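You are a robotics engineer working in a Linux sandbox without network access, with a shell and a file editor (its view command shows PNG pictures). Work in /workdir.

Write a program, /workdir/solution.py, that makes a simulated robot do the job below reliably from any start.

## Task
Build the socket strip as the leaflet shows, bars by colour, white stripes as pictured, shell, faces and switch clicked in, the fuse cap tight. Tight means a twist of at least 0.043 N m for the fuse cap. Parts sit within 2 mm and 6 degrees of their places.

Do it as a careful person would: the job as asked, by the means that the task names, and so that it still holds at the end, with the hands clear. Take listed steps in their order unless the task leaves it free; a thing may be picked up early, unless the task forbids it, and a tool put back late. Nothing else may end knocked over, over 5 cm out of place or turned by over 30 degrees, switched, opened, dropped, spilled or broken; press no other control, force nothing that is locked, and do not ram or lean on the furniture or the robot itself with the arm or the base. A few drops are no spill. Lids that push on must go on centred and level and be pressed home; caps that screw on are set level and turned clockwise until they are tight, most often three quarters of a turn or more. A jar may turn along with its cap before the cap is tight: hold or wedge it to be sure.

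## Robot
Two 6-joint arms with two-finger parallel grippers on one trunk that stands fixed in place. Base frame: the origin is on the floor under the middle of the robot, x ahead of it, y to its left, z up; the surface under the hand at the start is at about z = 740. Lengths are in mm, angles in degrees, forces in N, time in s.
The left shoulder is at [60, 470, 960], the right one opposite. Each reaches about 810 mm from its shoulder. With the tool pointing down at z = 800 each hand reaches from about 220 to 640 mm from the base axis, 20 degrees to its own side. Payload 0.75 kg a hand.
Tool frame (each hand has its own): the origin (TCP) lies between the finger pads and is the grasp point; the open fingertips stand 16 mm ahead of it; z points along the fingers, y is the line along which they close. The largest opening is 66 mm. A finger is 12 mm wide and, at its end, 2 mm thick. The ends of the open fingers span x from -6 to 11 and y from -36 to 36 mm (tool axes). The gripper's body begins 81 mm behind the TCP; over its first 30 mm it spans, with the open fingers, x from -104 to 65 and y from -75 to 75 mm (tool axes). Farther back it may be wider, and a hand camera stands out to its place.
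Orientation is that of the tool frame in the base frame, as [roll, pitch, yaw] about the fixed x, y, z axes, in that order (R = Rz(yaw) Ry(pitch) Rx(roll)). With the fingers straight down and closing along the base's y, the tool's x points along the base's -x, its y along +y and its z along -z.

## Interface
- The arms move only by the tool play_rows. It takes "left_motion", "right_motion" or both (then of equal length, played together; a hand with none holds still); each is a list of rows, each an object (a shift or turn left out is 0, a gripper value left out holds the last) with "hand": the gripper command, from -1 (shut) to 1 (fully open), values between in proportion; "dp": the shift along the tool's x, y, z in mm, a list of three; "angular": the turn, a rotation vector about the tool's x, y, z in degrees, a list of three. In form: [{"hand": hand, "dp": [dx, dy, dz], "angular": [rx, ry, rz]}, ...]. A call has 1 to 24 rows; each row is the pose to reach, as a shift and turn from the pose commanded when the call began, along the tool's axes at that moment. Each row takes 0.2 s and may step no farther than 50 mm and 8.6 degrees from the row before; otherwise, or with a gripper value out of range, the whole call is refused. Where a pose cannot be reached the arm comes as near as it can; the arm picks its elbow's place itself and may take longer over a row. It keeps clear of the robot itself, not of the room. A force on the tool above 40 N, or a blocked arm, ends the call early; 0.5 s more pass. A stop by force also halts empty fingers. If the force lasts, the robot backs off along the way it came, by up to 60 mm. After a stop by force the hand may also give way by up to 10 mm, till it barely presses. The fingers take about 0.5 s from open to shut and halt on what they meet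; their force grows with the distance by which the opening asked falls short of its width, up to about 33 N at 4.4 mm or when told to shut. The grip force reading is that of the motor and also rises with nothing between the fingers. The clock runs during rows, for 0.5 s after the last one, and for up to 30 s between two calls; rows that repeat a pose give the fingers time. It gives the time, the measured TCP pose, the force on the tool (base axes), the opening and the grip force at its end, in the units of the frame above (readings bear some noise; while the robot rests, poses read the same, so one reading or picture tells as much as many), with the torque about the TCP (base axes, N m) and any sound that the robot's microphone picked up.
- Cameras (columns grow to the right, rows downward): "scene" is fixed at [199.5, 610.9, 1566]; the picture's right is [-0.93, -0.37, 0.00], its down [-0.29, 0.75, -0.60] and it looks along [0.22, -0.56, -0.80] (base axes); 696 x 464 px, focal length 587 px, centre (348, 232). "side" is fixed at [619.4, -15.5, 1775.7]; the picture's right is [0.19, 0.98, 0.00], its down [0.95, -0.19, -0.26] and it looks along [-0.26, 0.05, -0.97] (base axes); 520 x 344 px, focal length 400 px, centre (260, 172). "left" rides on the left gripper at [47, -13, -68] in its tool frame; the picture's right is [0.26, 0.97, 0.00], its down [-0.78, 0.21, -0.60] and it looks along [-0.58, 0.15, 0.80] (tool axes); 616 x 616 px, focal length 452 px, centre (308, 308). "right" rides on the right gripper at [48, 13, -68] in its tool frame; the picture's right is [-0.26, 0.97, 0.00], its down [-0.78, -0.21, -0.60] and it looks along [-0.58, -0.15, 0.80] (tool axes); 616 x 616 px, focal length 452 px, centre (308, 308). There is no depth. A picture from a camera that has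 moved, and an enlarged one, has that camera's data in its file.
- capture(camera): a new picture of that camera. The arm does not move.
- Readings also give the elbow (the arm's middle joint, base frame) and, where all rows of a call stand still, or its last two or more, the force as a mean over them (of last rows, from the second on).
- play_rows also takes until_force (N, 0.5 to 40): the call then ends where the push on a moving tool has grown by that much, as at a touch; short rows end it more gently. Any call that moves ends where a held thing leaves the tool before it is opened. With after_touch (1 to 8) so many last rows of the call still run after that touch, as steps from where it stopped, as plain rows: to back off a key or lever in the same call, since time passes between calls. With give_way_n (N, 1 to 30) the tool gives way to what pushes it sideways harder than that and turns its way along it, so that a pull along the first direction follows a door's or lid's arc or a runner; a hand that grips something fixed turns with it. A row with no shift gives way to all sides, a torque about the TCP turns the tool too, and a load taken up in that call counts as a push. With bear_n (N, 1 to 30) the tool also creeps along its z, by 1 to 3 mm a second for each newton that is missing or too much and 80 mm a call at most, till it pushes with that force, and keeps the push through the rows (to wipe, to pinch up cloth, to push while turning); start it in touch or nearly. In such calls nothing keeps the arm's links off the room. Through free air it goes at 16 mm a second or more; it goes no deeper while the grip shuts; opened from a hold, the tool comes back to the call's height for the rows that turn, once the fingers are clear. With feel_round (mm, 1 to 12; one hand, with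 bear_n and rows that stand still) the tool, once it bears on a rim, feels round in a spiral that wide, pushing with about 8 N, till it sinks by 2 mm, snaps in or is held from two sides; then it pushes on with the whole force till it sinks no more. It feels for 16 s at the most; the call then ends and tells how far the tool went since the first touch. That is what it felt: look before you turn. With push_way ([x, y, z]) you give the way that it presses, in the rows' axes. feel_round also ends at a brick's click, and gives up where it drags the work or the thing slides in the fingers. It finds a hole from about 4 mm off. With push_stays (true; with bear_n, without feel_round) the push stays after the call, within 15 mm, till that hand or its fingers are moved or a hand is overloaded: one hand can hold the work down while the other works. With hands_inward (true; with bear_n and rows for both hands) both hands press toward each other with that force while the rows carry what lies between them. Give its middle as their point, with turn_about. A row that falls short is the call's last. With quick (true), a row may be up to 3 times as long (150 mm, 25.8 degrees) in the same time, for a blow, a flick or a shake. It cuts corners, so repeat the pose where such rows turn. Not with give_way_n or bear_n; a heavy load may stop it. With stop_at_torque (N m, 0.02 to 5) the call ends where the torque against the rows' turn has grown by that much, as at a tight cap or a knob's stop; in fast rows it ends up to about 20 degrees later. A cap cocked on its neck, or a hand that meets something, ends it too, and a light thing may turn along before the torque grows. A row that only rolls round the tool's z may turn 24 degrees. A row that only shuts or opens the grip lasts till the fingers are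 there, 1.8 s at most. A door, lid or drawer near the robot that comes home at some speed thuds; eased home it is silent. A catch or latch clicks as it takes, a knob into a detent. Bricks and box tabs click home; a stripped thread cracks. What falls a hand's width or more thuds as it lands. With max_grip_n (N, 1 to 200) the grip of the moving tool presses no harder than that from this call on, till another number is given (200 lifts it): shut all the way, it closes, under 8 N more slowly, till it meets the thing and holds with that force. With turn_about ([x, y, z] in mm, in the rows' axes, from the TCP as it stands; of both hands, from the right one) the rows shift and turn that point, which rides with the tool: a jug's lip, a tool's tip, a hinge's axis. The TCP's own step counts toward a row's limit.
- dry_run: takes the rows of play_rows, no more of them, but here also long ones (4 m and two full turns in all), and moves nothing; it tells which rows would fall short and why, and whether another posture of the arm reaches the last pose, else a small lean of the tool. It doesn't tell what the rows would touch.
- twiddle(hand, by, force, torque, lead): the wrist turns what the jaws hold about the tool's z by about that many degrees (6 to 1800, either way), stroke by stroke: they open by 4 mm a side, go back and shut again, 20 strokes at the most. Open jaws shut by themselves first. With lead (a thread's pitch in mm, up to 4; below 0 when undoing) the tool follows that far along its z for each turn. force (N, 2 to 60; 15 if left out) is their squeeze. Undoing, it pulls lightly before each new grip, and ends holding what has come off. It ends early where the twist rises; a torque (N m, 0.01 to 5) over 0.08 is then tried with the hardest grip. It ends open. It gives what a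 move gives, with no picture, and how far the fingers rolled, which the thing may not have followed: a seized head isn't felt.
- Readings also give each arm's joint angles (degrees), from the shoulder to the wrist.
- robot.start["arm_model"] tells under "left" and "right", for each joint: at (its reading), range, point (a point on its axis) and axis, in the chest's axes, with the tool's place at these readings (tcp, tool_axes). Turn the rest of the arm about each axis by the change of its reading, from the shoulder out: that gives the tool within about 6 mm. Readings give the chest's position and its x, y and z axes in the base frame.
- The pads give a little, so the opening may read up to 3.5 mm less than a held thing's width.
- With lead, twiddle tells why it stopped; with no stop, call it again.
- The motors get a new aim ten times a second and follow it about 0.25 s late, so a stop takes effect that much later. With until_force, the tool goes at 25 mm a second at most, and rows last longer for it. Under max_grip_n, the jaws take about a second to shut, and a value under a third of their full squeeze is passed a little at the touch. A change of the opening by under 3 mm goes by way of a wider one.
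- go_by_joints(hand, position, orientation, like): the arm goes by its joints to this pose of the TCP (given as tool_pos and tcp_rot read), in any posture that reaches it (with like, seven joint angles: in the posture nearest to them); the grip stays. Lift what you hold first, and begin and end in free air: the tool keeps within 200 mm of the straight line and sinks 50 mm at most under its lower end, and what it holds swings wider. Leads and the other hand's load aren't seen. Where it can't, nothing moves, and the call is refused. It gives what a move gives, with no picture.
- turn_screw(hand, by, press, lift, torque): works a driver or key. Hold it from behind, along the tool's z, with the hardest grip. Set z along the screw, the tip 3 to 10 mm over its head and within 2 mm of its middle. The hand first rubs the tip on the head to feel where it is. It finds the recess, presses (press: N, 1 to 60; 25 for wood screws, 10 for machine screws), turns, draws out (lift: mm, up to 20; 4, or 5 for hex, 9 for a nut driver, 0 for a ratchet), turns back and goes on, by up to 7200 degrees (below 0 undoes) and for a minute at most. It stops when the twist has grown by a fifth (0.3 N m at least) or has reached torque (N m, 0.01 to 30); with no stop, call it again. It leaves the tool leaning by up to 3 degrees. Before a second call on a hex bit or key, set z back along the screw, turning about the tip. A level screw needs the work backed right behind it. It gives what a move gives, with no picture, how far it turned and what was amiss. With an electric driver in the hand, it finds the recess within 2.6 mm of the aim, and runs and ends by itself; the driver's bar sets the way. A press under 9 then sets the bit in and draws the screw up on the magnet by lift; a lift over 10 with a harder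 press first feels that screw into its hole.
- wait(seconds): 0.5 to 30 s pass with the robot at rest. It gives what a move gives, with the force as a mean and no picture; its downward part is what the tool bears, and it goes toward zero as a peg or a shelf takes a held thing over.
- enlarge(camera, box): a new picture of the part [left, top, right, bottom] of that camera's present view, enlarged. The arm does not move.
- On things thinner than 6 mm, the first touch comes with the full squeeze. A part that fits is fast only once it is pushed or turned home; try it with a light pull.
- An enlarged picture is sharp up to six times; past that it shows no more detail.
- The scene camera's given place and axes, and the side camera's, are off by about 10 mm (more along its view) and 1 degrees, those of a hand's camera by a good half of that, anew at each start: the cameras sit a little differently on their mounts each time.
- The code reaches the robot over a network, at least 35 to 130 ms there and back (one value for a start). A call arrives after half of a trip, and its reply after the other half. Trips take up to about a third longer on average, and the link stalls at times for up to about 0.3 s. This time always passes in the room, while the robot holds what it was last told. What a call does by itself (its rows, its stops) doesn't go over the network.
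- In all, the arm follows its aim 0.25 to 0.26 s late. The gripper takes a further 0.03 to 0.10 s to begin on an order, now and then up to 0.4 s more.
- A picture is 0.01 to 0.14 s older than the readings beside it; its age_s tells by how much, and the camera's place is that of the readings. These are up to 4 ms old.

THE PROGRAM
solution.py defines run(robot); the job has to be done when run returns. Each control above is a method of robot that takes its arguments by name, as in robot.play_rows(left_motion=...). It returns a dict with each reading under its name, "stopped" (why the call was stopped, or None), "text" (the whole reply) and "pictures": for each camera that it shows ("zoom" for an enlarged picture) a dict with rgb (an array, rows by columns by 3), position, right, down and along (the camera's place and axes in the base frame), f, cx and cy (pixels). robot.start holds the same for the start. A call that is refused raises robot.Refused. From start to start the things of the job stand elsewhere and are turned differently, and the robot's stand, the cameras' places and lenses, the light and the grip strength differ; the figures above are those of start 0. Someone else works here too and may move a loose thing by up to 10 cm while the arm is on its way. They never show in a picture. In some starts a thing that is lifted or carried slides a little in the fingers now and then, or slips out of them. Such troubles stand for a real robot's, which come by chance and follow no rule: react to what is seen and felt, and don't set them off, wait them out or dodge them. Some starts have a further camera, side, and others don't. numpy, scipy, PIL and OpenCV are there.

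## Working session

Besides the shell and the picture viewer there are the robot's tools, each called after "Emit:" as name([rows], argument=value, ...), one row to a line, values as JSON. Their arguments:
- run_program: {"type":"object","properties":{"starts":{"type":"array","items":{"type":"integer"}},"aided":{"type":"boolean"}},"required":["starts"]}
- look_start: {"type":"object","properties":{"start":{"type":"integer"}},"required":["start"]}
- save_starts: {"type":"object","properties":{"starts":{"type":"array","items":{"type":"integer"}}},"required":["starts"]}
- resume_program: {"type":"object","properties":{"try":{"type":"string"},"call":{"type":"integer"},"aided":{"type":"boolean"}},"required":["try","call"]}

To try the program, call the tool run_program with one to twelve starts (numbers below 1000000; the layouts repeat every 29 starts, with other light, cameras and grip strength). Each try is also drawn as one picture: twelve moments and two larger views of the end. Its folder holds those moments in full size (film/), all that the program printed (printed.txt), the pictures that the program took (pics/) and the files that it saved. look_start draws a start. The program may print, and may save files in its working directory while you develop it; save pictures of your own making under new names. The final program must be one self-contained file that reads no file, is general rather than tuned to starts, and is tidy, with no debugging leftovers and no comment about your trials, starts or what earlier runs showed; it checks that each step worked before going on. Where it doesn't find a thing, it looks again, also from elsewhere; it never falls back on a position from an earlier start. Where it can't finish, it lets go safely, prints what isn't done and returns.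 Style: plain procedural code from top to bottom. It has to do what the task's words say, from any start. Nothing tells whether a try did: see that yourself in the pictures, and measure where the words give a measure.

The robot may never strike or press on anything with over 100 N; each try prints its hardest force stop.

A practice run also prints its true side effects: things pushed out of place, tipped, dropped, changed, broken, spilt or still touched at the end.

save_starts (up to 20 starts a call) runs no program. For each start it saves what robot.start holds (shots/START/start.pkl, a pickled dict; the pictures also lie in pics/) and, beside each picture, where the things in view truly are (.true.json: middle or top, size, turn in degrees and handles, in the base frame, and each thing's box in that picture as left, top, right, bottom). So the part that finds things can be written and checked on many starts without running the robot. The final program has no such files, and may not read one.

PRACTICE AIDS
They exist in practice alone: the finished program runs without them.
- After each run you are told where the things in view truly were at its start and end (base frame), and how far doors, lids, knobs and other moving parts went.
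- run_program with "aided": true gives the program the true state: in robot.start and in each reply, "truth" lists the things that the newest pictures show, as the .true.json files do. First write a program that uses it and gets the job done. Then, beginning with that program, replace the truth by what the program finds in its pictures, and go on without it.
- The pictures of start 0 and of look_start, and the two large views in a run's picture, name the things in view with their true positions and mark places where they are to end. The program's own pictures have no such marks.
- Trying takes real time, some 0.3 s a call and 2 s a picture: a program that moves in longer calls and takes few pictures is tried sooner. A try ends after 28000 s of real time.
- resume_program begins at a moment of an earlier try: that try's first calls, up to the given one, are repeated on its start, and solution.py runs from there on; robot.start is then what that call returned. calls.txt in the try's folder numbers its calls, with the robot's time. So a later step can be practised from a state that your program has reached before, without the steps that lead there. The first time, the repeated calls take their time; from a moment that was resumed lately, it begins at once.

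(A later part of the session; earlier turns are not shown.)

```bash
cd /workdir; ls; wc -l src/*.py; cat build.sh; cat x.py; cat solution.py; cat ed.py
```

```text
__pycache__
a.py
b.py
build.sh
c.py
cal.pkl
calib.py
calx.pkl
cam.py
d.py
dev.py
dims.py
ed.py
kin.py
lowposes.pkl
m.py
main.py
models.py
o1.txt
o2.txt
ov.py
pfit.py
pics
runs
shots
solution.py
src
start0
v
vis.py
x.py
  111 src/10_geometry.py
  204 src/20_models.py
  274 src/30_arms.py
  200 src/40_vision.py
  225 src/50_survey.py
  388 src/60_finding.py
  236 src/70_planning.py
  381 src/80_handling.py
   95 src/90_job.py
 2114 total
#!/bin/sh
cd /workdir; cat src/*.py > main.py
# development helpers
import sys; sys.path.insert(0,'/workdir')
from main import *
import main, pickle, time
np.set_printoptions(precision=1,suppress=True,linewidth=200)
N=[0]
import builtins
def log(*a): builtins.print(*a,file=open('log.txt','a'))
def note(name,view,T,score,firmness):
    th=THING[name]; m=MODEL[th['kind']]; before=T if th['pose'] is None else th['pose']; im=view['rgb'].copy()
    for u in edges_in_view(view,m,T,screens_for(name))[1]: cv2.circle(im,(int(u[0]*8),int(u[1]*8)),5,(255,0,255),-1,cv2.LINE_AA,3)
    N[0]+=1; cv2.imwrite(f'n{N[0]:03d}_{name}.jpg'.replace(' ','_'),im[...,::-1])
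    if False:
        h=view['hand']; pickle.dump(dict(name=name,kind=th['kind'],T=T,before=before,jpg=cv2.imencode('.jpg',view['rgb'],[1,95])[1],view={k:view[k] for k in('hand','f','width','centre','q')},arm={k:ARM[h][k] for k in('errors','given_mount','white')}),open(f'h{N[0]:03d}.pkl','wb'))
    sd=np.sqrt(np.diag(inv(firmness+belief(50,50))))
    log(f'  [{N[0]}] {sys._getframe(2).f_code.co_name} {name} {score:.2f}',apply(T,m['mid'])-apply(before,m['mid']),turn_of(T@inv(before)),'sd',sd[:3])
main.say=log
def both(*a): log(*a); builtins.print(*a)
main.print=both
main.note=note
KIND={'lower shell':'lower','upper shell':'upper','power inlet':'inlet','fuse holder':'holder','ceramic fuse':'fuse','safety shutter':'shutter','switch button':'switch','fuse cap':'cap','socket face':'face'}
def from_truth(TR,L):
    tl=[t for t in TR if t['name']=='lower shell'][0]
    W=L['lower']@inv(flat(*tl['centre'][:2],751,tl['yaw'])); STATE['board']=L['board']; STATE['W']=W
    for t in TR:
        kind='bar' if 'bar' in t['name'] else KIND.get(t['name'])
        if not kind: continue
        name=t['name'].split()[0]+' bar' if kind=='bar' else kind
        if kind in('shutter','face'): name+=' %d'%sum(x['kind']==kind for x in THING.values())
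        THING[name]=dict(kind=kind,pose=L.get(kind,W@flat(*t['centre'][:2],t['foot_top_z'][0],t['yaw'])),tilt=t['tilt'])
    THING['rack']=dict(kind='rack',pose=moved(THING['green bar']['pose'],-2*Z)); THING['block']=dict(kind='block',pose=moved(THING['fuse']['pose'],-2*Z))
def dump(tag):
    pickle.dump((ARM,THING,{k:v for k,v in STATE.items() if k not in('robot','reply','lens')}),open(f'state_{tag}.pkl','wb')); log('dump',tag,'t',STATE['reply']['time_s'])
def restore(robot,path):
    a,t,s=pickle.load(open(path,'rb')); ARM.update(a); THING.update(t); STATE.update(s); STATE['robot']=robot; take_in(robot.start)
SEAT={**{c+' bar':(flat(45,y,3),7) for c,y in GROOVES_Y.items()},'inlet':(flat(-118.6,0,3),19),'holder':(flat(-82,0,3),7),'upper':(flat(0,0,16),21.7),**{f'shutter {i}':(flat(u,0,29.3),2.7) for i,u in enumerate(SOCKETS_X)},**{f'face {i}':(flat(u,0,32),7) for i,u in enumerate(SOCKETS_X)},'fuse':(flat(-82,0,24),24),'switch':(flat(-52,0,27),12),'cap':(flat(-82,0,44),4)}
def force(h): return np.array(STATE['reply'][h+'_wrist_force'])
def sound(): return [l for l in STATE['reply']['text'].split('\n') if 'sound' in l.lower() or 'click' in l.lower()]
def tell(robot,h,names):
    r=robot.capture(camera='scene'); W=STATE['W']
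    lo=[t for t in r['truth'] if t['name']=='lower shell']
    for t in r['truth']:
        if any(n in t['name'] for n in names): print('   truth',t['name'],t['centre'],t['yaw'],t['tilt'],t.get('foot_top_z'))
LOG=[]
_play=main.play
def play(hand,aims,grip=None,**o):
    r=_play(hand,aims,grip,**o)
    LOG.append(dict(hand=hand,aim=np.array(aims[-1]),q=ARM[hand]['q'].copy(),F=np.array(r[hand+'_wrist_force']),M=np.array(r[hand+'_wrist_torque']),stopped=r['stopped'],o=o))
    s=short(r)
    if s: log('      *',s)
    return r
main.play=play
def short(r): return ' | '.join(l for l in r['text'].split('\n') if l and not any(l.startswith(k) for k in('left_','right_','chest','time_s','left joints','right joints','stops so far')))[:260]
main.force=force; main.checkpoint=dump


def report(TR):
    tl=[t for t in TR if t['name']=='lower shell'][0]; W=STATE['W']=THING['lower']['pose']@inv(flat(*tl['centre'][:2],751,tl['yaw'])); o=[]
    for n,th in THING.items():
        c=[t for t in TR if (n.split()[0] in t['name'] and 'bar' in t['name'] if th['kind']=='bar' else KIND.get(t['name'])==th['kind'])]
        if not c or th['pose'] is None: continue
        t=min(c,key=lambda t:norm(apply(W,np.array(t['centre']))-middle_of(n))); e=norm(apply(W,np.array(t['centre']))-middle_of(n)); per=360/FOLD[th['kind']]
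        dy=(yaw_of(inv(W)@th['pose'])-t['yaw']+per/2)%per-per/2 if per>20 and t['tilt']<60 else 0; dt=angle_between(th['pose'][:3,2],Z)-t['tilt']
        if e>3 or abs(dy)>4 or abs(dt)>4: o.append(f'{n} e{e:.0f} yaw{dy:.0f} tilt{dt:.0f}')
    print('REPORT',o,'t',STATE['reply']['time_s'],'cpu',round(time.process_time()))
import sys; sys.path.insert(0,'/workdir')
from x import *
def sub(f,a,b,n=1):
    s=open(f).read(); assert a in s,(f,a); open(f,'w').write(s.replace(a,b,n))
def cut(f,a,b,new):
    s=open(f).read(); i=s.index(a); j=s.index(b,i) if b else len(s); open(f,'w').write(s[:i]+new+s[j:])
G,M,A,V,S,F,P,H,J=('/workdir/src/'+n+'.py' for n in('10_geometry','20_models','30_arms','40_vision','50_survey','60_finding','70_planning','80_handling','90_job'))
```

```bash
cd /workdir; cat src/10_geometry.py src/20_models.py
```

```text
"""Builds the socket strip of the leaflet.

Lengths are in mm and angles in degrees. A pose is a 4 x 4 matrix. Every part has a solid
model, whose edges are fitted to the hand cameras' pictures; the same fits calibrate the arms.
"""
import os
from contextlib import suppress
from functools import lru_cache

os.environ.setdefault("OPENBLAS_NUM_THREADS", "1")

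import cv2
import numpy as np
from numpy.linalg import inv, norm
from scipy import ndimage
from scipy.spatial.transform import Rotation

cv2.setNumThreads(1)

HANDS = ("left", "right")
SIDE = {"left": 1, "right": -1}
X, Y, Z = np.eye(3)
TABLE_Z = 740.0
BOARD_Z = 751.0

STATE = {}  # the robot and its last reply
ARM = {}  # by hand: aim, readings, calibration and what it holds
THING = {}  # by name: kind, pose and state of everything on the table


class Trouble(Exception):
    """A step did not work as it should."""


class OutOfReach(Trouble):
    """No arm gets to the place."""


# ---------------------------------------------------------------------------- geometry


def pose(p=(0, 0, 0), R=np.eye(3)):
    p = np.asarray(p, float)
    T = np.zeros(np.broadcast_shapes(p.shape[:-1], R.shape[:-2]) + (4, 4))
    T[..., :3, :3], T[..., :3, 3], T[..., 3, 3] = R, p, 1
    return T


def about(axis, degrees):
    """Rotation about x (0), y (1) or z (2)."""
    a = np.radians(degrees)
    R = np.zeros(np.shape(a) + (3, 3))
    i, j = (axis + 1) % 3, (axis + 2) % 3
    R[..., axis, axis] = 1
    R[..., i, i] = R[..., j, j] = np.cos(a)
    R[..., j, i], R[..., i, j] = np.sin(a), -np.sin(a)
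    return R


def rotation(vector):
    v = np.asarray(vector, float)
    return Rotation.from_rotvec(v.reshape(-1, 3), degrees=True).as_matrix().reshape(v.shape + (3,))


def turn_of(T):
    R = T[..., :3, :3]
    return Rotation.from_matrix(R.reshape(-1, 3, 3)).as_rotvec(degrees=True).reshape(R.shape[:-1])


def flat(x, y, z, yaw=0.0):
    return pose(np.stack(np.broadcast_arrays(x, y, z), -1), about(2, yaw))


def yaw_of(T):
    return np.degrees(np.arctan2(T[..., 1, 0], T[..., 0, 0]))


def apply(T, points):
    if np.ndim(points) == 1:
        return T[..., :3, :3] @ points + T[..., :3, 3]
    return points @ np.swapaxes(T[..., :3, :3], -1, -2) + T[..., None, :3, 3]


def moved(T, shift):
    return pose(shift) @ T


def nudged(T, step, centre):
    """T shifted by step[:3] and turned by step[3:] about the centre."""
    return pose(centre + step[:3], rotation(step[3:])) @ moved(T, -centre)


def unit(v):
    return v / np.maximum(norm(v, axis=-1, keepdims=True), 1e-9)


def angle_between(a, b):
    return np.degrees(np.arccos(np.clip(np.sum(unit(a) * unit(b), -1), -1, 1)))


def swing(a, b):
    """The smallest rotation that takes direction a to direction b."""
    axis = np.cross(a, b)
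    return rotation((unit(axis) if norm(axis) > 1e-9 else X) * angle_between(a, b))


def downward(p, yaw=0.0, tilt=0.0):
    """A tool pose. At yaw 0 the camera is on the robot's side; tilt leans the hand that way."""
    return pose(p, about(2, yaw) @ about(1, -np.asarray(tilt, float)) @ np.diag([-1.0, 1, -1]))


# ---------------------------------------------------------------------------- solid models


def box(x0, x1, y0, y1, z0, z1, solid=True):
    return "box", solid, np.array([x0, y0, z0], float), np.array([x1, y1, z1], float)


def slab(x, y, length, width, z0, z1, solid=True):
    return box(x - length / 2, x + length / 2, y - width / 2, y + width / 2, z0, z1, solid)


def rod(x, y, diameter, z0, z1, solid=True):
    return ("rod",) + slab(x, y, diameter, diameter, z0, z1, solid)[1:]


def inside(shapes, points):
    """Which points lie in the solid. Later shapes add to earlier ones or cut into them."""
    result = np.zeros(points.shape[:-1], bool)
    for form, solid, low, high in shapes:
        hit = ((points >= low) & (points <= high)).all(-1)
        if form == "rod":
            hit &= norm(points[..., :2] - (low + high)[:2] / 2, axis=-1) <= (high - low)[0] / 2
        result[hit] = solid
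    return result


def spread(length, spacing):
    count = max(2, round(length / spacing))
    return (np.arange(count)[:, None] + 0.5) / count * 2 - 1


def creases(shapes, spacing):
    """Points on the solid's edges, the normals of the two faces there, and which are convex."""
    rows = []
    for form, _, low, high in shapes:
        mid, half = (low + high) / 2, (high - low) / 2
        if form == "box":
            for along, a, b in ((X, Y, Z), (Y, Z, X), (Z, X, Y)):
                line = spread(2 * half @ along, spacing) * along
                rows += [(mid + (line + i * a + j * b) * half, a, b)
                         for i in (-1, 1) for j in (-1, 1)]
        else:
            ring = about(2, 180 * spread(2 * np.pi * half[0], spacing)[:, 0])[..., 0]
            rows += [(mid + (ring + end * Z) * half, ring, Z) for end in (-1, 1)]
    P, A, B = np.concatenate([np.broadcast_arrays(*row) for row in rows], axis=1)
    signs = np.array([(1, 1), (1, -1), (-1, 1), (-1, -1)])
    filled = np.stack([inside(shapes, P + 0.12 * (i * A + j * B)) for i, j in signs], 1)
    convex, concave = filled.sum(1) == 1, filled.sum(1) == 3
    outward = signs[(filled == convex[:, None]).argmax(1)] * np.where(convex, -1, 1)[:, None]
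    keep = np.flatnonzero(convex | concave)
    keep = keep[np.unique(np.round(P[keep] / 0.5), axis=0, return_index=True)[1]]
    return P[keep], (A * outward[:, :1])[keep], (B * outward[:, 1:])[keep], convex[keep]


def voxels(shapes, low, high, cell):
    axes = [np.arange(low[i] + cell / 2, high[i], cell) for i in range(3)]
    grid = np.zeros([len(a) for a in axes], bool)
    for form, solid, a, b in shapes:
        part = tuple(slice(*np.searchsorted(axes[i], [a[i], b[i]])) for i in range(3))
        mid = (a + b) / 2
        radius = np.hypot(axes[0][part[0], None] - mid[0], axes[1][None, part[1]] - mid[1])
        grid[part][(radius <= b[0] - mid[0]) | (form == "box")] = solid
    return np.pad(grid, 1)


def make_model(shapes, marks=(), spacing=1.0, cell=0.25, rounding=0.65):
    """Marks are flat rectangles on upper faces: x, y, length, width, z, turn."""
    P, A, B, convex = creases(shapes, spacing)
    D = np.cross(A, B)
    for x, y, length, width, z, turn in marks:
        u, v = about(2, turn).T[:2]
        for along, across in ((u * length, v * width), (v * width, u * length)):
            line = spread(norm(along), spacing) * along / 2 + [x, y, z]
            line = np.r_[line + across / 2, line - across / 2]
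            up = np.tile(Z, (len(line), 1))
            P, A, B, D = np.r_[P, line], np.r_[A, up], np.r_[B, up], np.r_[D, 0 * up + unit(along)]
            convex = np.r_[convex, np.ones(len(line), bool)]
    low = np.min([s[2] for s in shapes if s[1]], 0)
    high = np.max([s[3] for s in shapes if s[1]], 0)
    return dict(shapes=shapes, P=P, A=A, B=B, D=D, convex=convex, low=low, high=high,
                mid=(low + high) / 2, spacing=spacing, cell=cell,
                rounding=rounding * (convex & (np.sum(A * B, 1) < 0.5))[:, None],
                grid=voxels(shapes, low, high, cell))


@lru_cache(None)
def skin_of(kind):
    """Points all over a model's surface."""
    model = MODEL[kind]
    cells = np.argwhere(model["grid"] & ~ndimage.binary_erosion(model["grid"]))
    points = model["low"] + (cells - 0.5) * model["cell"]
    return points[np.unique(np.round(points / 0.7) @ [1e6, 1e3, 1], return_index=True)[1]]


SOCKETS_X = (-5, 45, 95)
GROOVES_Y = {"brown": -14, "green": 0, "blue": 14}
FUSE_X, SWITCH_X = -82, -52
PINS = ((-7, 10), (0, 14), (7, 10))


def lidded(bottom, top):
    """The upper shell, alone or on the lower one."""
    return make_model(
        [slab(0, 0, 260, 56, bottom, top), rod(FUSE_X, 0, 17.4, top - 13, top, False),
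         rod(SWITCH_X, 0, 16.1, top - 13, top, False)]
        + [slab(x, 0, 41.2, 41.2, top - 7, top, False) for x in SOCKETS_X]
        + [slab(x, 0, 23.3, 17.4, top - 9.7, top - 7, False) for x in SOCKETS_X], (), 2, 0.5, 0.2)


MODEL = {
    "board": make_model([slab(0, 0, 638, 328, -11, -1), slab(0, 0, 628, 317.6, -1, 0)], (), 6, 1, 0),
    "lower": make_model(
        [slab(0, 0, 260, 56, 0.2, 22), slab(0, 0, 254, 50, 10, 22, False),
         box(-127, -104, -25, 25, 10, 14), box(-127, -107.4, -13.6, 13.6, 3, 14, False),
         box(-130, -127, -13.6, 13.6, 3, 22, False), slab(-122.5, 0, 4.2, 35.2, 3, 14, False),
         slab(FUSE_X, 0, 21.2, 21.2, 3, 10, False), slab(SWITCH_X, 0, 24, 40, 3, 10, False)]
        + [slab(45, y, 151.2, 3.6, 3, 10, False) for y in GROOVES_Y.values()],
        [(x, y, 4.3, 9, 10, 0) for x in (-35, 123.7) for y in GROOVES_Y.values()], 2, 0.5, 0.5),
    "upper": lidded(5.6, 23),
    "strip": lidded(0.6, 40),
    "rack": make_model([slab(0, 0, 165.2, 100, 0.4, 8.7)], spacing=3, cell=1),
    "block": make_model([box(-20.3, 74.5, -17.9, 17.9, 0.4, 13), rod(0, 0, 7.8, 2, 13, False),
                         rod(55.5, 0, 16.3, 2, 13, False)], spacing=2, cell=0.5),
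    "bar": make_model([slab(0, 0, 150, 2.3, 0, 10)]
                      + [slab(x, 0, 9.8, 4.8, 7.3, 22) for x in (-50, 0, 50)]
                      + [slab(x, 0, 33.8, 4.8, 7.3, 13.5) for x in (-25, 25)], rounding=0.15),
    "inlet": make_model([slab(0, 0, 22, 26, 0, 24), slab(-3.5, 0, 3, 34, 0, 24),
                         box(-11, 3, -10.7, 10.7, 3.7, 20.7, False)]
                        + [slab(-2.5, y, 11, 2, z - 2, z + 2) for y, z in PINS]),
    "holder": make_model([slab(0, 0, 20, 20, 0, 8), rod(0, 0, 16, 8, 45),
                          rod(0, 0, 7.2, 20, 45, False)], rounding=0.45),
    "shutter": make_model([slab(0, 0, 22, 16, 0, 3), slab(0, 0, 15, 5, 3, 13)], spacing=0.8),
    "face": make_model([slab(0, 0, 40, 40, 0, 6), slab(0, 0, 46, 46, 6, 15)],
                       [(0, 19, 24, 3.1, 15, 0), (7.5, 9, 4, 8, 15, 0), (-7.5, 9, 4, 8, 15, 0),
                        (0, 0, 2, 8, 15, 0), (7.5, -10, 2, 8, 15, -30), (-7.5, -10, 2, 8, 15, 30)],
                       1.3, 0.5),
    "fuse": make_model([rod(0, 0, 6, 0, 32)], spacing=0.7, rounding=0.3),
    "switch": make_model([rod(0, 0, 15, 0, 12.2), rod(0, 0, 22, 12.2, 21), rod(0, 0, 15, 21, 25)]),
    "cap": make_model([rod(0, 0, 17.9, 0, 15), rod(0, 0, 6.4, 0, 9, False)], spacing=0.7, rounding=1),
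}


def finger_section(width, back):
    """A finger's x range and its inner and outer y at this distance behind its tip."""
    inner = width / 2 + 0.096 * back
    return -1.8 - 0.353 * back, 8.2 + 0.194 * back, inner, inner + 1.66 + 0.356 * min(back, 50)


def finger_model(width):
    """The fingers' edges that their own camera sees."""
    lines = []
    for side in (-1, 1):
        corners = []
        for back in (0, 30):
            rear, front, inner, outer = finger_section(width, back)
            corners += [np.array([x, side * y, 16 - back])
                        for x, y in ((rear, inner), (front, inner), (front, outer))]
        lines += [(corners[i], corners[j]) for i, j in ((0, 1), (1, 2), (0, 3), (2, 5))]
    P = [(a + b) / 2 + spread(norm(b - a), 0.7) * (b - a) / 2 for a, b in lines]
    D = [0 * p + unit(b - a) for p, (a, b) in zip(P, lines)]
    return dict(P=np.concatenate(P), D=np.concatenate(D), mid=np.zeros(3), grid=None)


def screened(model, points, eye, samples=40):
    """Which points the model hides from the eye (all in the model's frame)."""
    ray = unit(eye - points)
    ray[np.abs(ray) < 1e-6] = 1e-6
    a, b = (model["low"] - points) / ray, (model["high"] - points) / ray
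    enter = np.maximum(np.minimum(a, b).max(1), 0)
    leave = np.maximum(a, b).min(1)
    hit = leave > enter
    t = enter[hit, None] + (leave - enter)[hit, None] * ((np.arange(samples) + 0.5) / samples) ** 1.3
    cells = (points[hit, None] + t[..., None] * ray[hit, None] - model["low"]) / model["cell"] + 1
    cells = np.minimum(cells.astype(int), np.array(model["grid"].shape) - 1)
    hit[hit] = model["grid"][cells[..., 0], cells[..., 1], cells[..., 2]].any(1)
    return hit


def visible_edges(model, eye):
    """Points, directions and weights of the edges seen from the eye. Outlines count most."""
    if model["grid"] is None:
        return model["P"], model["D"], np.ones(len(model["P"]))
    ray = unit(eye - model["P"])
    a, b = np.sum(ray * model["A"], 1), np.sum(ray * model["B"], 1)
    keep = np.where(model["convex"], np.maximum(a, b), np.minimum(a, b)) > 0.05
    P, D = model["P"][keep], model["D"][keep]
    N = (model["A"] * (a > 0)[:, None] + model["B"] * (b > 0)[:, None])[keep]
    W = np.where(model["convex"], np.where(a * b < 0, 1, 0.6), 0.2)[keep]
    both = model["A"] + model["B"]
    grazed = np.where((a * b < 0)[:, None], model["A"] * abs(b)[:, None] + model["B"] * abs(a)[:, None], both)
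    inset = (model["rounding"] * (unit(grazed) - both))[keep]
    for form, solid, low, high in model["shapes"]:
        mid, half = (low + high) / 2, (high - low) / 2
        toward = (eye - mid) * [1, 1, 0]
        if form == "rod" and solid and norm(toward) > 1.5 * half[0]:
            for side in (-1, 1):
                out = about(2, side * np.degrees(np.arccos(half[0] / norm(toward)))) @ unit(toward)
                line = mid + (out + spread(2 * half[2], model["spacing"]) * Z) * half
                P, D, N = np.r_[P, line], np.r_[D, 0 * line + Z], np.r_[N, 0 * line + out]
                W, inset = np.r_[W, np.ones(len(line))], np.r_[inset, 0 * line]
    keep = ~screened(model, P + N * model["cell"] * 0.9, eye)
    return (P + inset)[keep], D[keep], W[keep]
```

```bash
cd /workdir; cat src/30_arms.py
```

```text
# ---------------------------------------------------------------------------- arms

UPPER_ARM = np.array([59.55, 0, 300])
FOREARM, WRIST_TO_TCP = 300.0, 199.7
JOINT_LOW = np.array([-100, -60, 24, -120, 14, -168])
JOINT_HIGH = np.array([100, 69.5, 160, 120, 119, 168])
COMPLIANCE = np.array([0.6, 0.3, 0.26, 0.9, 0.9, 0.9])  # degrees per N m


def shoulder(hand):
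    return np.array([60.0, 470 * SIDE[hand], 960])


def pose_at(hand, q):
    """The tool's pose at these six joint angles."""
    s = -SIDE[hand]
    R = about(2, s * q[..., 0]) @ about(1, q[..., 1])
    p = shoulder(hand) + R @ UPPER_ARM
    R = R @ about(1, q[..., 2])
    p = p + R[..., 2] * FOREARM
    R = R @ about(2, s * q[..., 3]) @ about(1, q[..., 4])
    return pose(p + R[..., 2] * WRIST_TO_TCP, R @ about(2, s * q[..., 5]))


def joints_at(hand, T):
    """The inverse of pose_at. Beyond its reach the arm is stretched toward the pose."""
    wrist = T[..., :3, 3] - T[..., :3, 2] * WRIST_TO_TCP - shoulder(hand)
    upper, crook = norm(UPPER_ARM), np.arctan2(UPPER_ARM[0], UPPER_ARM[2])
    waist = np.degrees(np.arctan2(wrist[..., 1], wrist[..., 0]))
    cosine = (np.sum(wrist**2, -1) - upper**2 - FOREARM**2) / (2 * upper * FOREARM)
    bend = np.arccos(np.clip(cosine, -1, 1))
    lean = np.arctan2(norm(wrist[..., :2], axis=-1), wrist[..., 2])
    lean = lean - np.arctan2(FOREARM * np.sin(bend), upper + FOREARM * np.cos(bend))
    M = np.swapaxes(about(2, waist) @ about(1, np.degrees(lean + bend)), -1, -2) @ T[..., :3, :3]
    s = -SIDE[hand]
    return np.degrees(np.stack([
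        s * np.radians(waist), lean - crook, bend + crook, s * np.arctan2(M[..., 1, 2], M[..., 0, 2]),
        np.arccos(np.clip(M[..., 2, 2], -1, 1)), s * np.arctan2(M[..., 2, 1], -M[..., 2, 0])], -1))


def true_pose(hand, q, errors=None):
    """Where the tool truly is at these readings. Errors: joint offsets, shift, camera mount."""
    errors = ARM[hand]["errors"] if errors is None else errors
    return moved(pose_at(hand, q + errors[..., :6]), errors[..., 6:9])


def mount(hand, errors=None):
    """The camera's pose in the tool frame."""
    errors = ARM[hand]["errors"] if errors is None else errors
    return ARM[hand]["given_mount"] @ pose(errors[..., 9:12], rotation(errors[..., 12:15]))


def joints_for(hand, T):
    errors = ARM[hand]["errors"]
    return joints_at(hand, moved(T, -errors[6:9])) - errors[:6]


def within_range(q, margin=0):
    margin = margin * np.array([1, 0.25, 1, 1, 1, 1])
    return ((q > JOINT_LOW + margin) & (q < JOINT_HIGH - margin)).all(-1)


def tool(hand):
    return true_pose(hand, ARM[hand]["q"])


def read_pose(reply, hand):
    R = Rotation.from_euler("xyz", reply[hand + "_tcp_rot"], degrees=True).as_matrix()
    return pose(reply[hand + "_tool_pos"], R)


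def take_in(reply, active=None):
    """Keeps a reply's readings. After a stop the moving arm is aimed at where it stands."""
    STATE["reply"] = reply
    STATE["clicks"] = STATE.get("clicks", 0) + any(sound in reply.get("text", "") for sound in ("snap", "click"))
    for hand in HANDS:
        arm = ARM[hand]
        arm["q"] = joints_at(hand, read_pose(reply, hand))
        arm["width"] = reply[hand + "_gripper_width"]
        if hand == active and reply["stopped"]:
            arm["aim"] = arm["q"].copy()
        if arm["held"]:
            THING[arm["held"]]["pose"] = tool(hand) @ arm["grip"]
    return reply


def trailing(q, way):
    """How far joints that move this way (-1 to 1) stay off their aim, by weight and friction."""
    upper, fore, roll, pitch = np.radians([q[1] + 11, q[1] + q[2], q[3], q[4]])
    hand = np.sin(fore) * np.cos(pitch) + np.cos(fore) * np.sin(pitch) * np.cos(roll)
    load = np.array([1, np.sin(upper), np.sin(fore), hand])
    sag = [0, load @ [0.26, 0.95, 0.55, 0.14], load @ [0.04, 0, 0.46, 0.08],
           -0.4 * np.sin(fore) * np.sin(roll) * np.sin(pitch),
           0.38 * (np.sin(fore) * np.cos(roll) * np.cos(pitch) + np.cos(fore) * np.sin(pitch)), 0]
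    friction = [0.24, load @ [0.31, 0.47, 0.11, 0.08], 0.45, 0.15, 0.15, 0.22]
    return np.array(sag) - way * np.array(friction)


def play(hand, aims, grip=None, **options):
    """Plays one row for each of these joint aims."""
    arm = ARM[hand]
    back = inv(pose_at(hand, arm["aim"]))
    rows = []
    for aim in aims:
        step = back @ pose_at(hand, aim)
        rows.append({"dp": step[:3, 3].tolist(), "angular": turn_of(step).tolist()})
        if grip is not None:
            rows[-1]["hand"] = float(np.clip(grip / 33 - 1, -1, 1))
    reply = STATE["robot"].play_rows(**{hand + "_motion": rows}, **options)
    arm["aim"] = np.array(aims[-1])
    return take_in(reply, hand)


def aims_along(hand, path):
    """The joint aims that make the joints pass through these readings despite their friction."""
    aims, last, way = [], ARM[hand]["q"], np.zeros(6)
    for q in path:
        moving = np.abs(q - last) > 0.05
        way = np.where(moving, np.sign(q - last), way)
        last = np.where(moving, q, last)
        aims.append(q - trailing(q, way) - ARM[hand]["bias"])
    return aims


def follow(hand, path, grip=None, **options):
    """Moves through these joint readings, one row each. Tells whether it was not stopped."""
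    aims = [ARM[hand]["aim"]]
    for aim in aims_along(hand, path):
        step = inv(pose_at(hand, aims[-1])) @ pose_at(hand, aim)
        count = int(max(norm(step[:3, 3]) / 46, norm(turn_of(step)) / 8.2)) + 1
        aims += list(np.linspace(aims[-1], aim, count + 1)[1:])
    for first in range(1, len(aims), 20):
        if play(hand, aims[first:first + 20], grip, **options)["stopped"]:
            return False
    return True


def straight(hand, start, end, pace):
    """Joint readings along a straight line of the tool, in steps of at most pace."""
    turn = turn_of(end @ inv(start))
    shift = end[:3, 3] - start[:3, 3]
    count = int(max(norm(shift) / pace, norm(turn) / min(7, pace))) + 1
    u = np.arange(1, count + 1)[:, None] / count
    return list(joints_for(hand, pose(start[:3, 3] + u * shift, rotation(u * turn) @ start[:3, :3])))


def rest(seconds=0.5):
    return take_in(STATE["robot"].wait(seconds=seconds))


def error_at(hand, goal, point=16 * Z):
    """How far this point of the tool is from where it would be at the goal."""
    return apply(tool(hand), point) - apply(goal, point)


def descend(hand, goal, rise, grip=None, **options):
    """Comes down slowly to the pose from straight above it, and learns from what it misses."""
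    top = moved(goal, rise * Z)
    path = straight(hand, tool(hand), top, 10)
    return follow(hand, path + path[-1:] + straight(hand, top, goal, 2.5), grip, **options)


def learn(hand, goal, gain=0.6):
    ARM[hand]["bias"] = ARM[hand]["bias"] + gain * np.clip(ARM[hand]["q"] - joints_for(hand, goal), -1, 1)


def settle(hand, goal, tolerance, grip=None, point=16 * Z):
    """Brings the point of the tool to its goal in free air."""
    for _ in range(6):
        if not descend(hand, goal, 8, grip):
            raise Trouble("the %s arm was stopped on its way down" % hand)
        learn(hand, goal)
        if norm(error_at(hand, goal, point) * [1, 1, 0.5]) < tolerance:
            return


def relax(hand):
    """Aims the arm at where it stands, so that it presses on nothing."""
    follow(hand, [ARM[hand]["q"]] * 2)


def press(hand, point, newtons):
    """Presses straight down at this point of the tool."""
    q = ARM[hand]["q"]
    lever = (apply(pose_at(hand, q + np.eye(6)), point) - apply(pose_at(hand, q), point))[:, 2]
    push = -newtons * np.degrees(lever) / 1000 * COMPLIANCE
    aims = np.linspace(ARM[hand]["aim"], aims_along(hand, [q + push])[0], 6)
    play(hand, [*aims[1:], aims[-1]])


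def set_grip(hand, width, **options):
    return play(hand, [ARM[hand]["aim"]] * 2, width, **options)


def hand_hull():
    """Points on the shut hand in the tool frame, and how each shifts with the opening."""
    points = []
    for back in (0, 3, 6, 10, 14, 19, 25, 32, 40, 50, 70):
        rear, front, inner, outer = finger_section(0, back)
        points += [(x, side * y, 16 - back, side / 2) for x in np.linspace(rear, front, 4)
                   for y in (inner, outer) for side in (-1, 1)]
    for xs, ys, zs in (((-28, 30), np.linspace(-76, 76, 7), (-80, -112)),
                       ((40, 66), (-27, 0, 27), (-62, -92)),
                       ((-105, -75, -45), (-26, 0, 26), (-98, -140)),
                       ((-32, 32), (-36, 36), (-150, -200, -235))):
        points += [(x, y, z, 0) for x in xs for y in ys for z in zs]
    return np.array(points)[:, :3], np.array(points)[:, 3:] * Y


HAND_POINTS, HAND_SPREAD = hand_hull()


def hand_points(width):
    return HAND_POINTS + np.asarray(width)[..., None, None] * HAND_SPREAD


def hull_of(kind):
    """Points on the outer edges of a part."""
    model = MODEL[kind]
    points = model["P"][model["convex"]]
    return points[:: max(1, len(points) // 150)]


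def carried_points(hand):
    points = hand_points(ARM[hand]["width"])
    held = ARM[hand]["held"]
    if held:
        points = np.r_[points, apply(ARM[hand]["grip"], hull_of(THING[held]["kind"]))]
    return points


def raised(hand, T, points, level):
    """The pose above T with all points above the level, drawn in to stay within reach."""
    T = moved(T, Z * max(0, level - apply(T, points)[:, 2].min()))
    inward = unit((shoulder(hand) - T[:3, 3] + T[:3, 2] * WRIST_TO_TCP) * [1, 1, 0])
    while joints_for(hand, T)[2] < JOINT_LOW[2]:
        T = moved(T, 3 * inward)
    return T


def travel(hand, goal, grip=None, level=BOARD_Z + 80):
    """Goes to the pose over the top of everything on the table."""
    points = carried_points(hand)
    start = tool(hand)
    ARM[hand]["bias"] = np.zeros(6)
    first, last = raised(hand, start, points, level), raised(hand, goal, points, level)
    a, b = joints_for(hand, first), joints_for(hand, last)
    way = pose_at(hand, np.linspace(a, b, 21))
    step = inv(way[:-1]) @ way[1:]
    count = int(20 * max(norm(step[:, :3, 3], axis=1).max() / 40, norm(turn_of(step), axis=1).max() / 7.5))
    path = straight(hand, start, first, 25) if norm(first - start) > 1 else []
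    path += [joints_for(hand, raised(hand, true_pose(hand, q), points, level))
             for q in np.linspace(a, b, count + 2)[1:]]
    if norm(last - goal) > 1:
        path += straight(hand, last, goal, 15)
    if not follow(hand, path + path[-1:], grip):
        raise Trouble("the %s arm was stopped on its way" % hand)
    miss = ARM[hand]["q"] - path[-1]
    ARM[hand]["aim"] += miss - np.clip(miss, -0.4, 0.4)


def park(hand):
    goal = downward([330, 420 * SIDE[hand], 960], -15 * SIDE[hand])
    if norm(tool(hand)[:3, 3] - goal[:3, 3]) > 40:
        travel(hand, goal)


def bring(hand, goal):
    """Travels with one arm, the other being out of its way. Empty fingers open."""
    park(HANDS[1 - HANDS.index(hand)])
    STATE["active"] = hand
    travel(hand, goal, None if ARM[hand]["held"] else 66)
```

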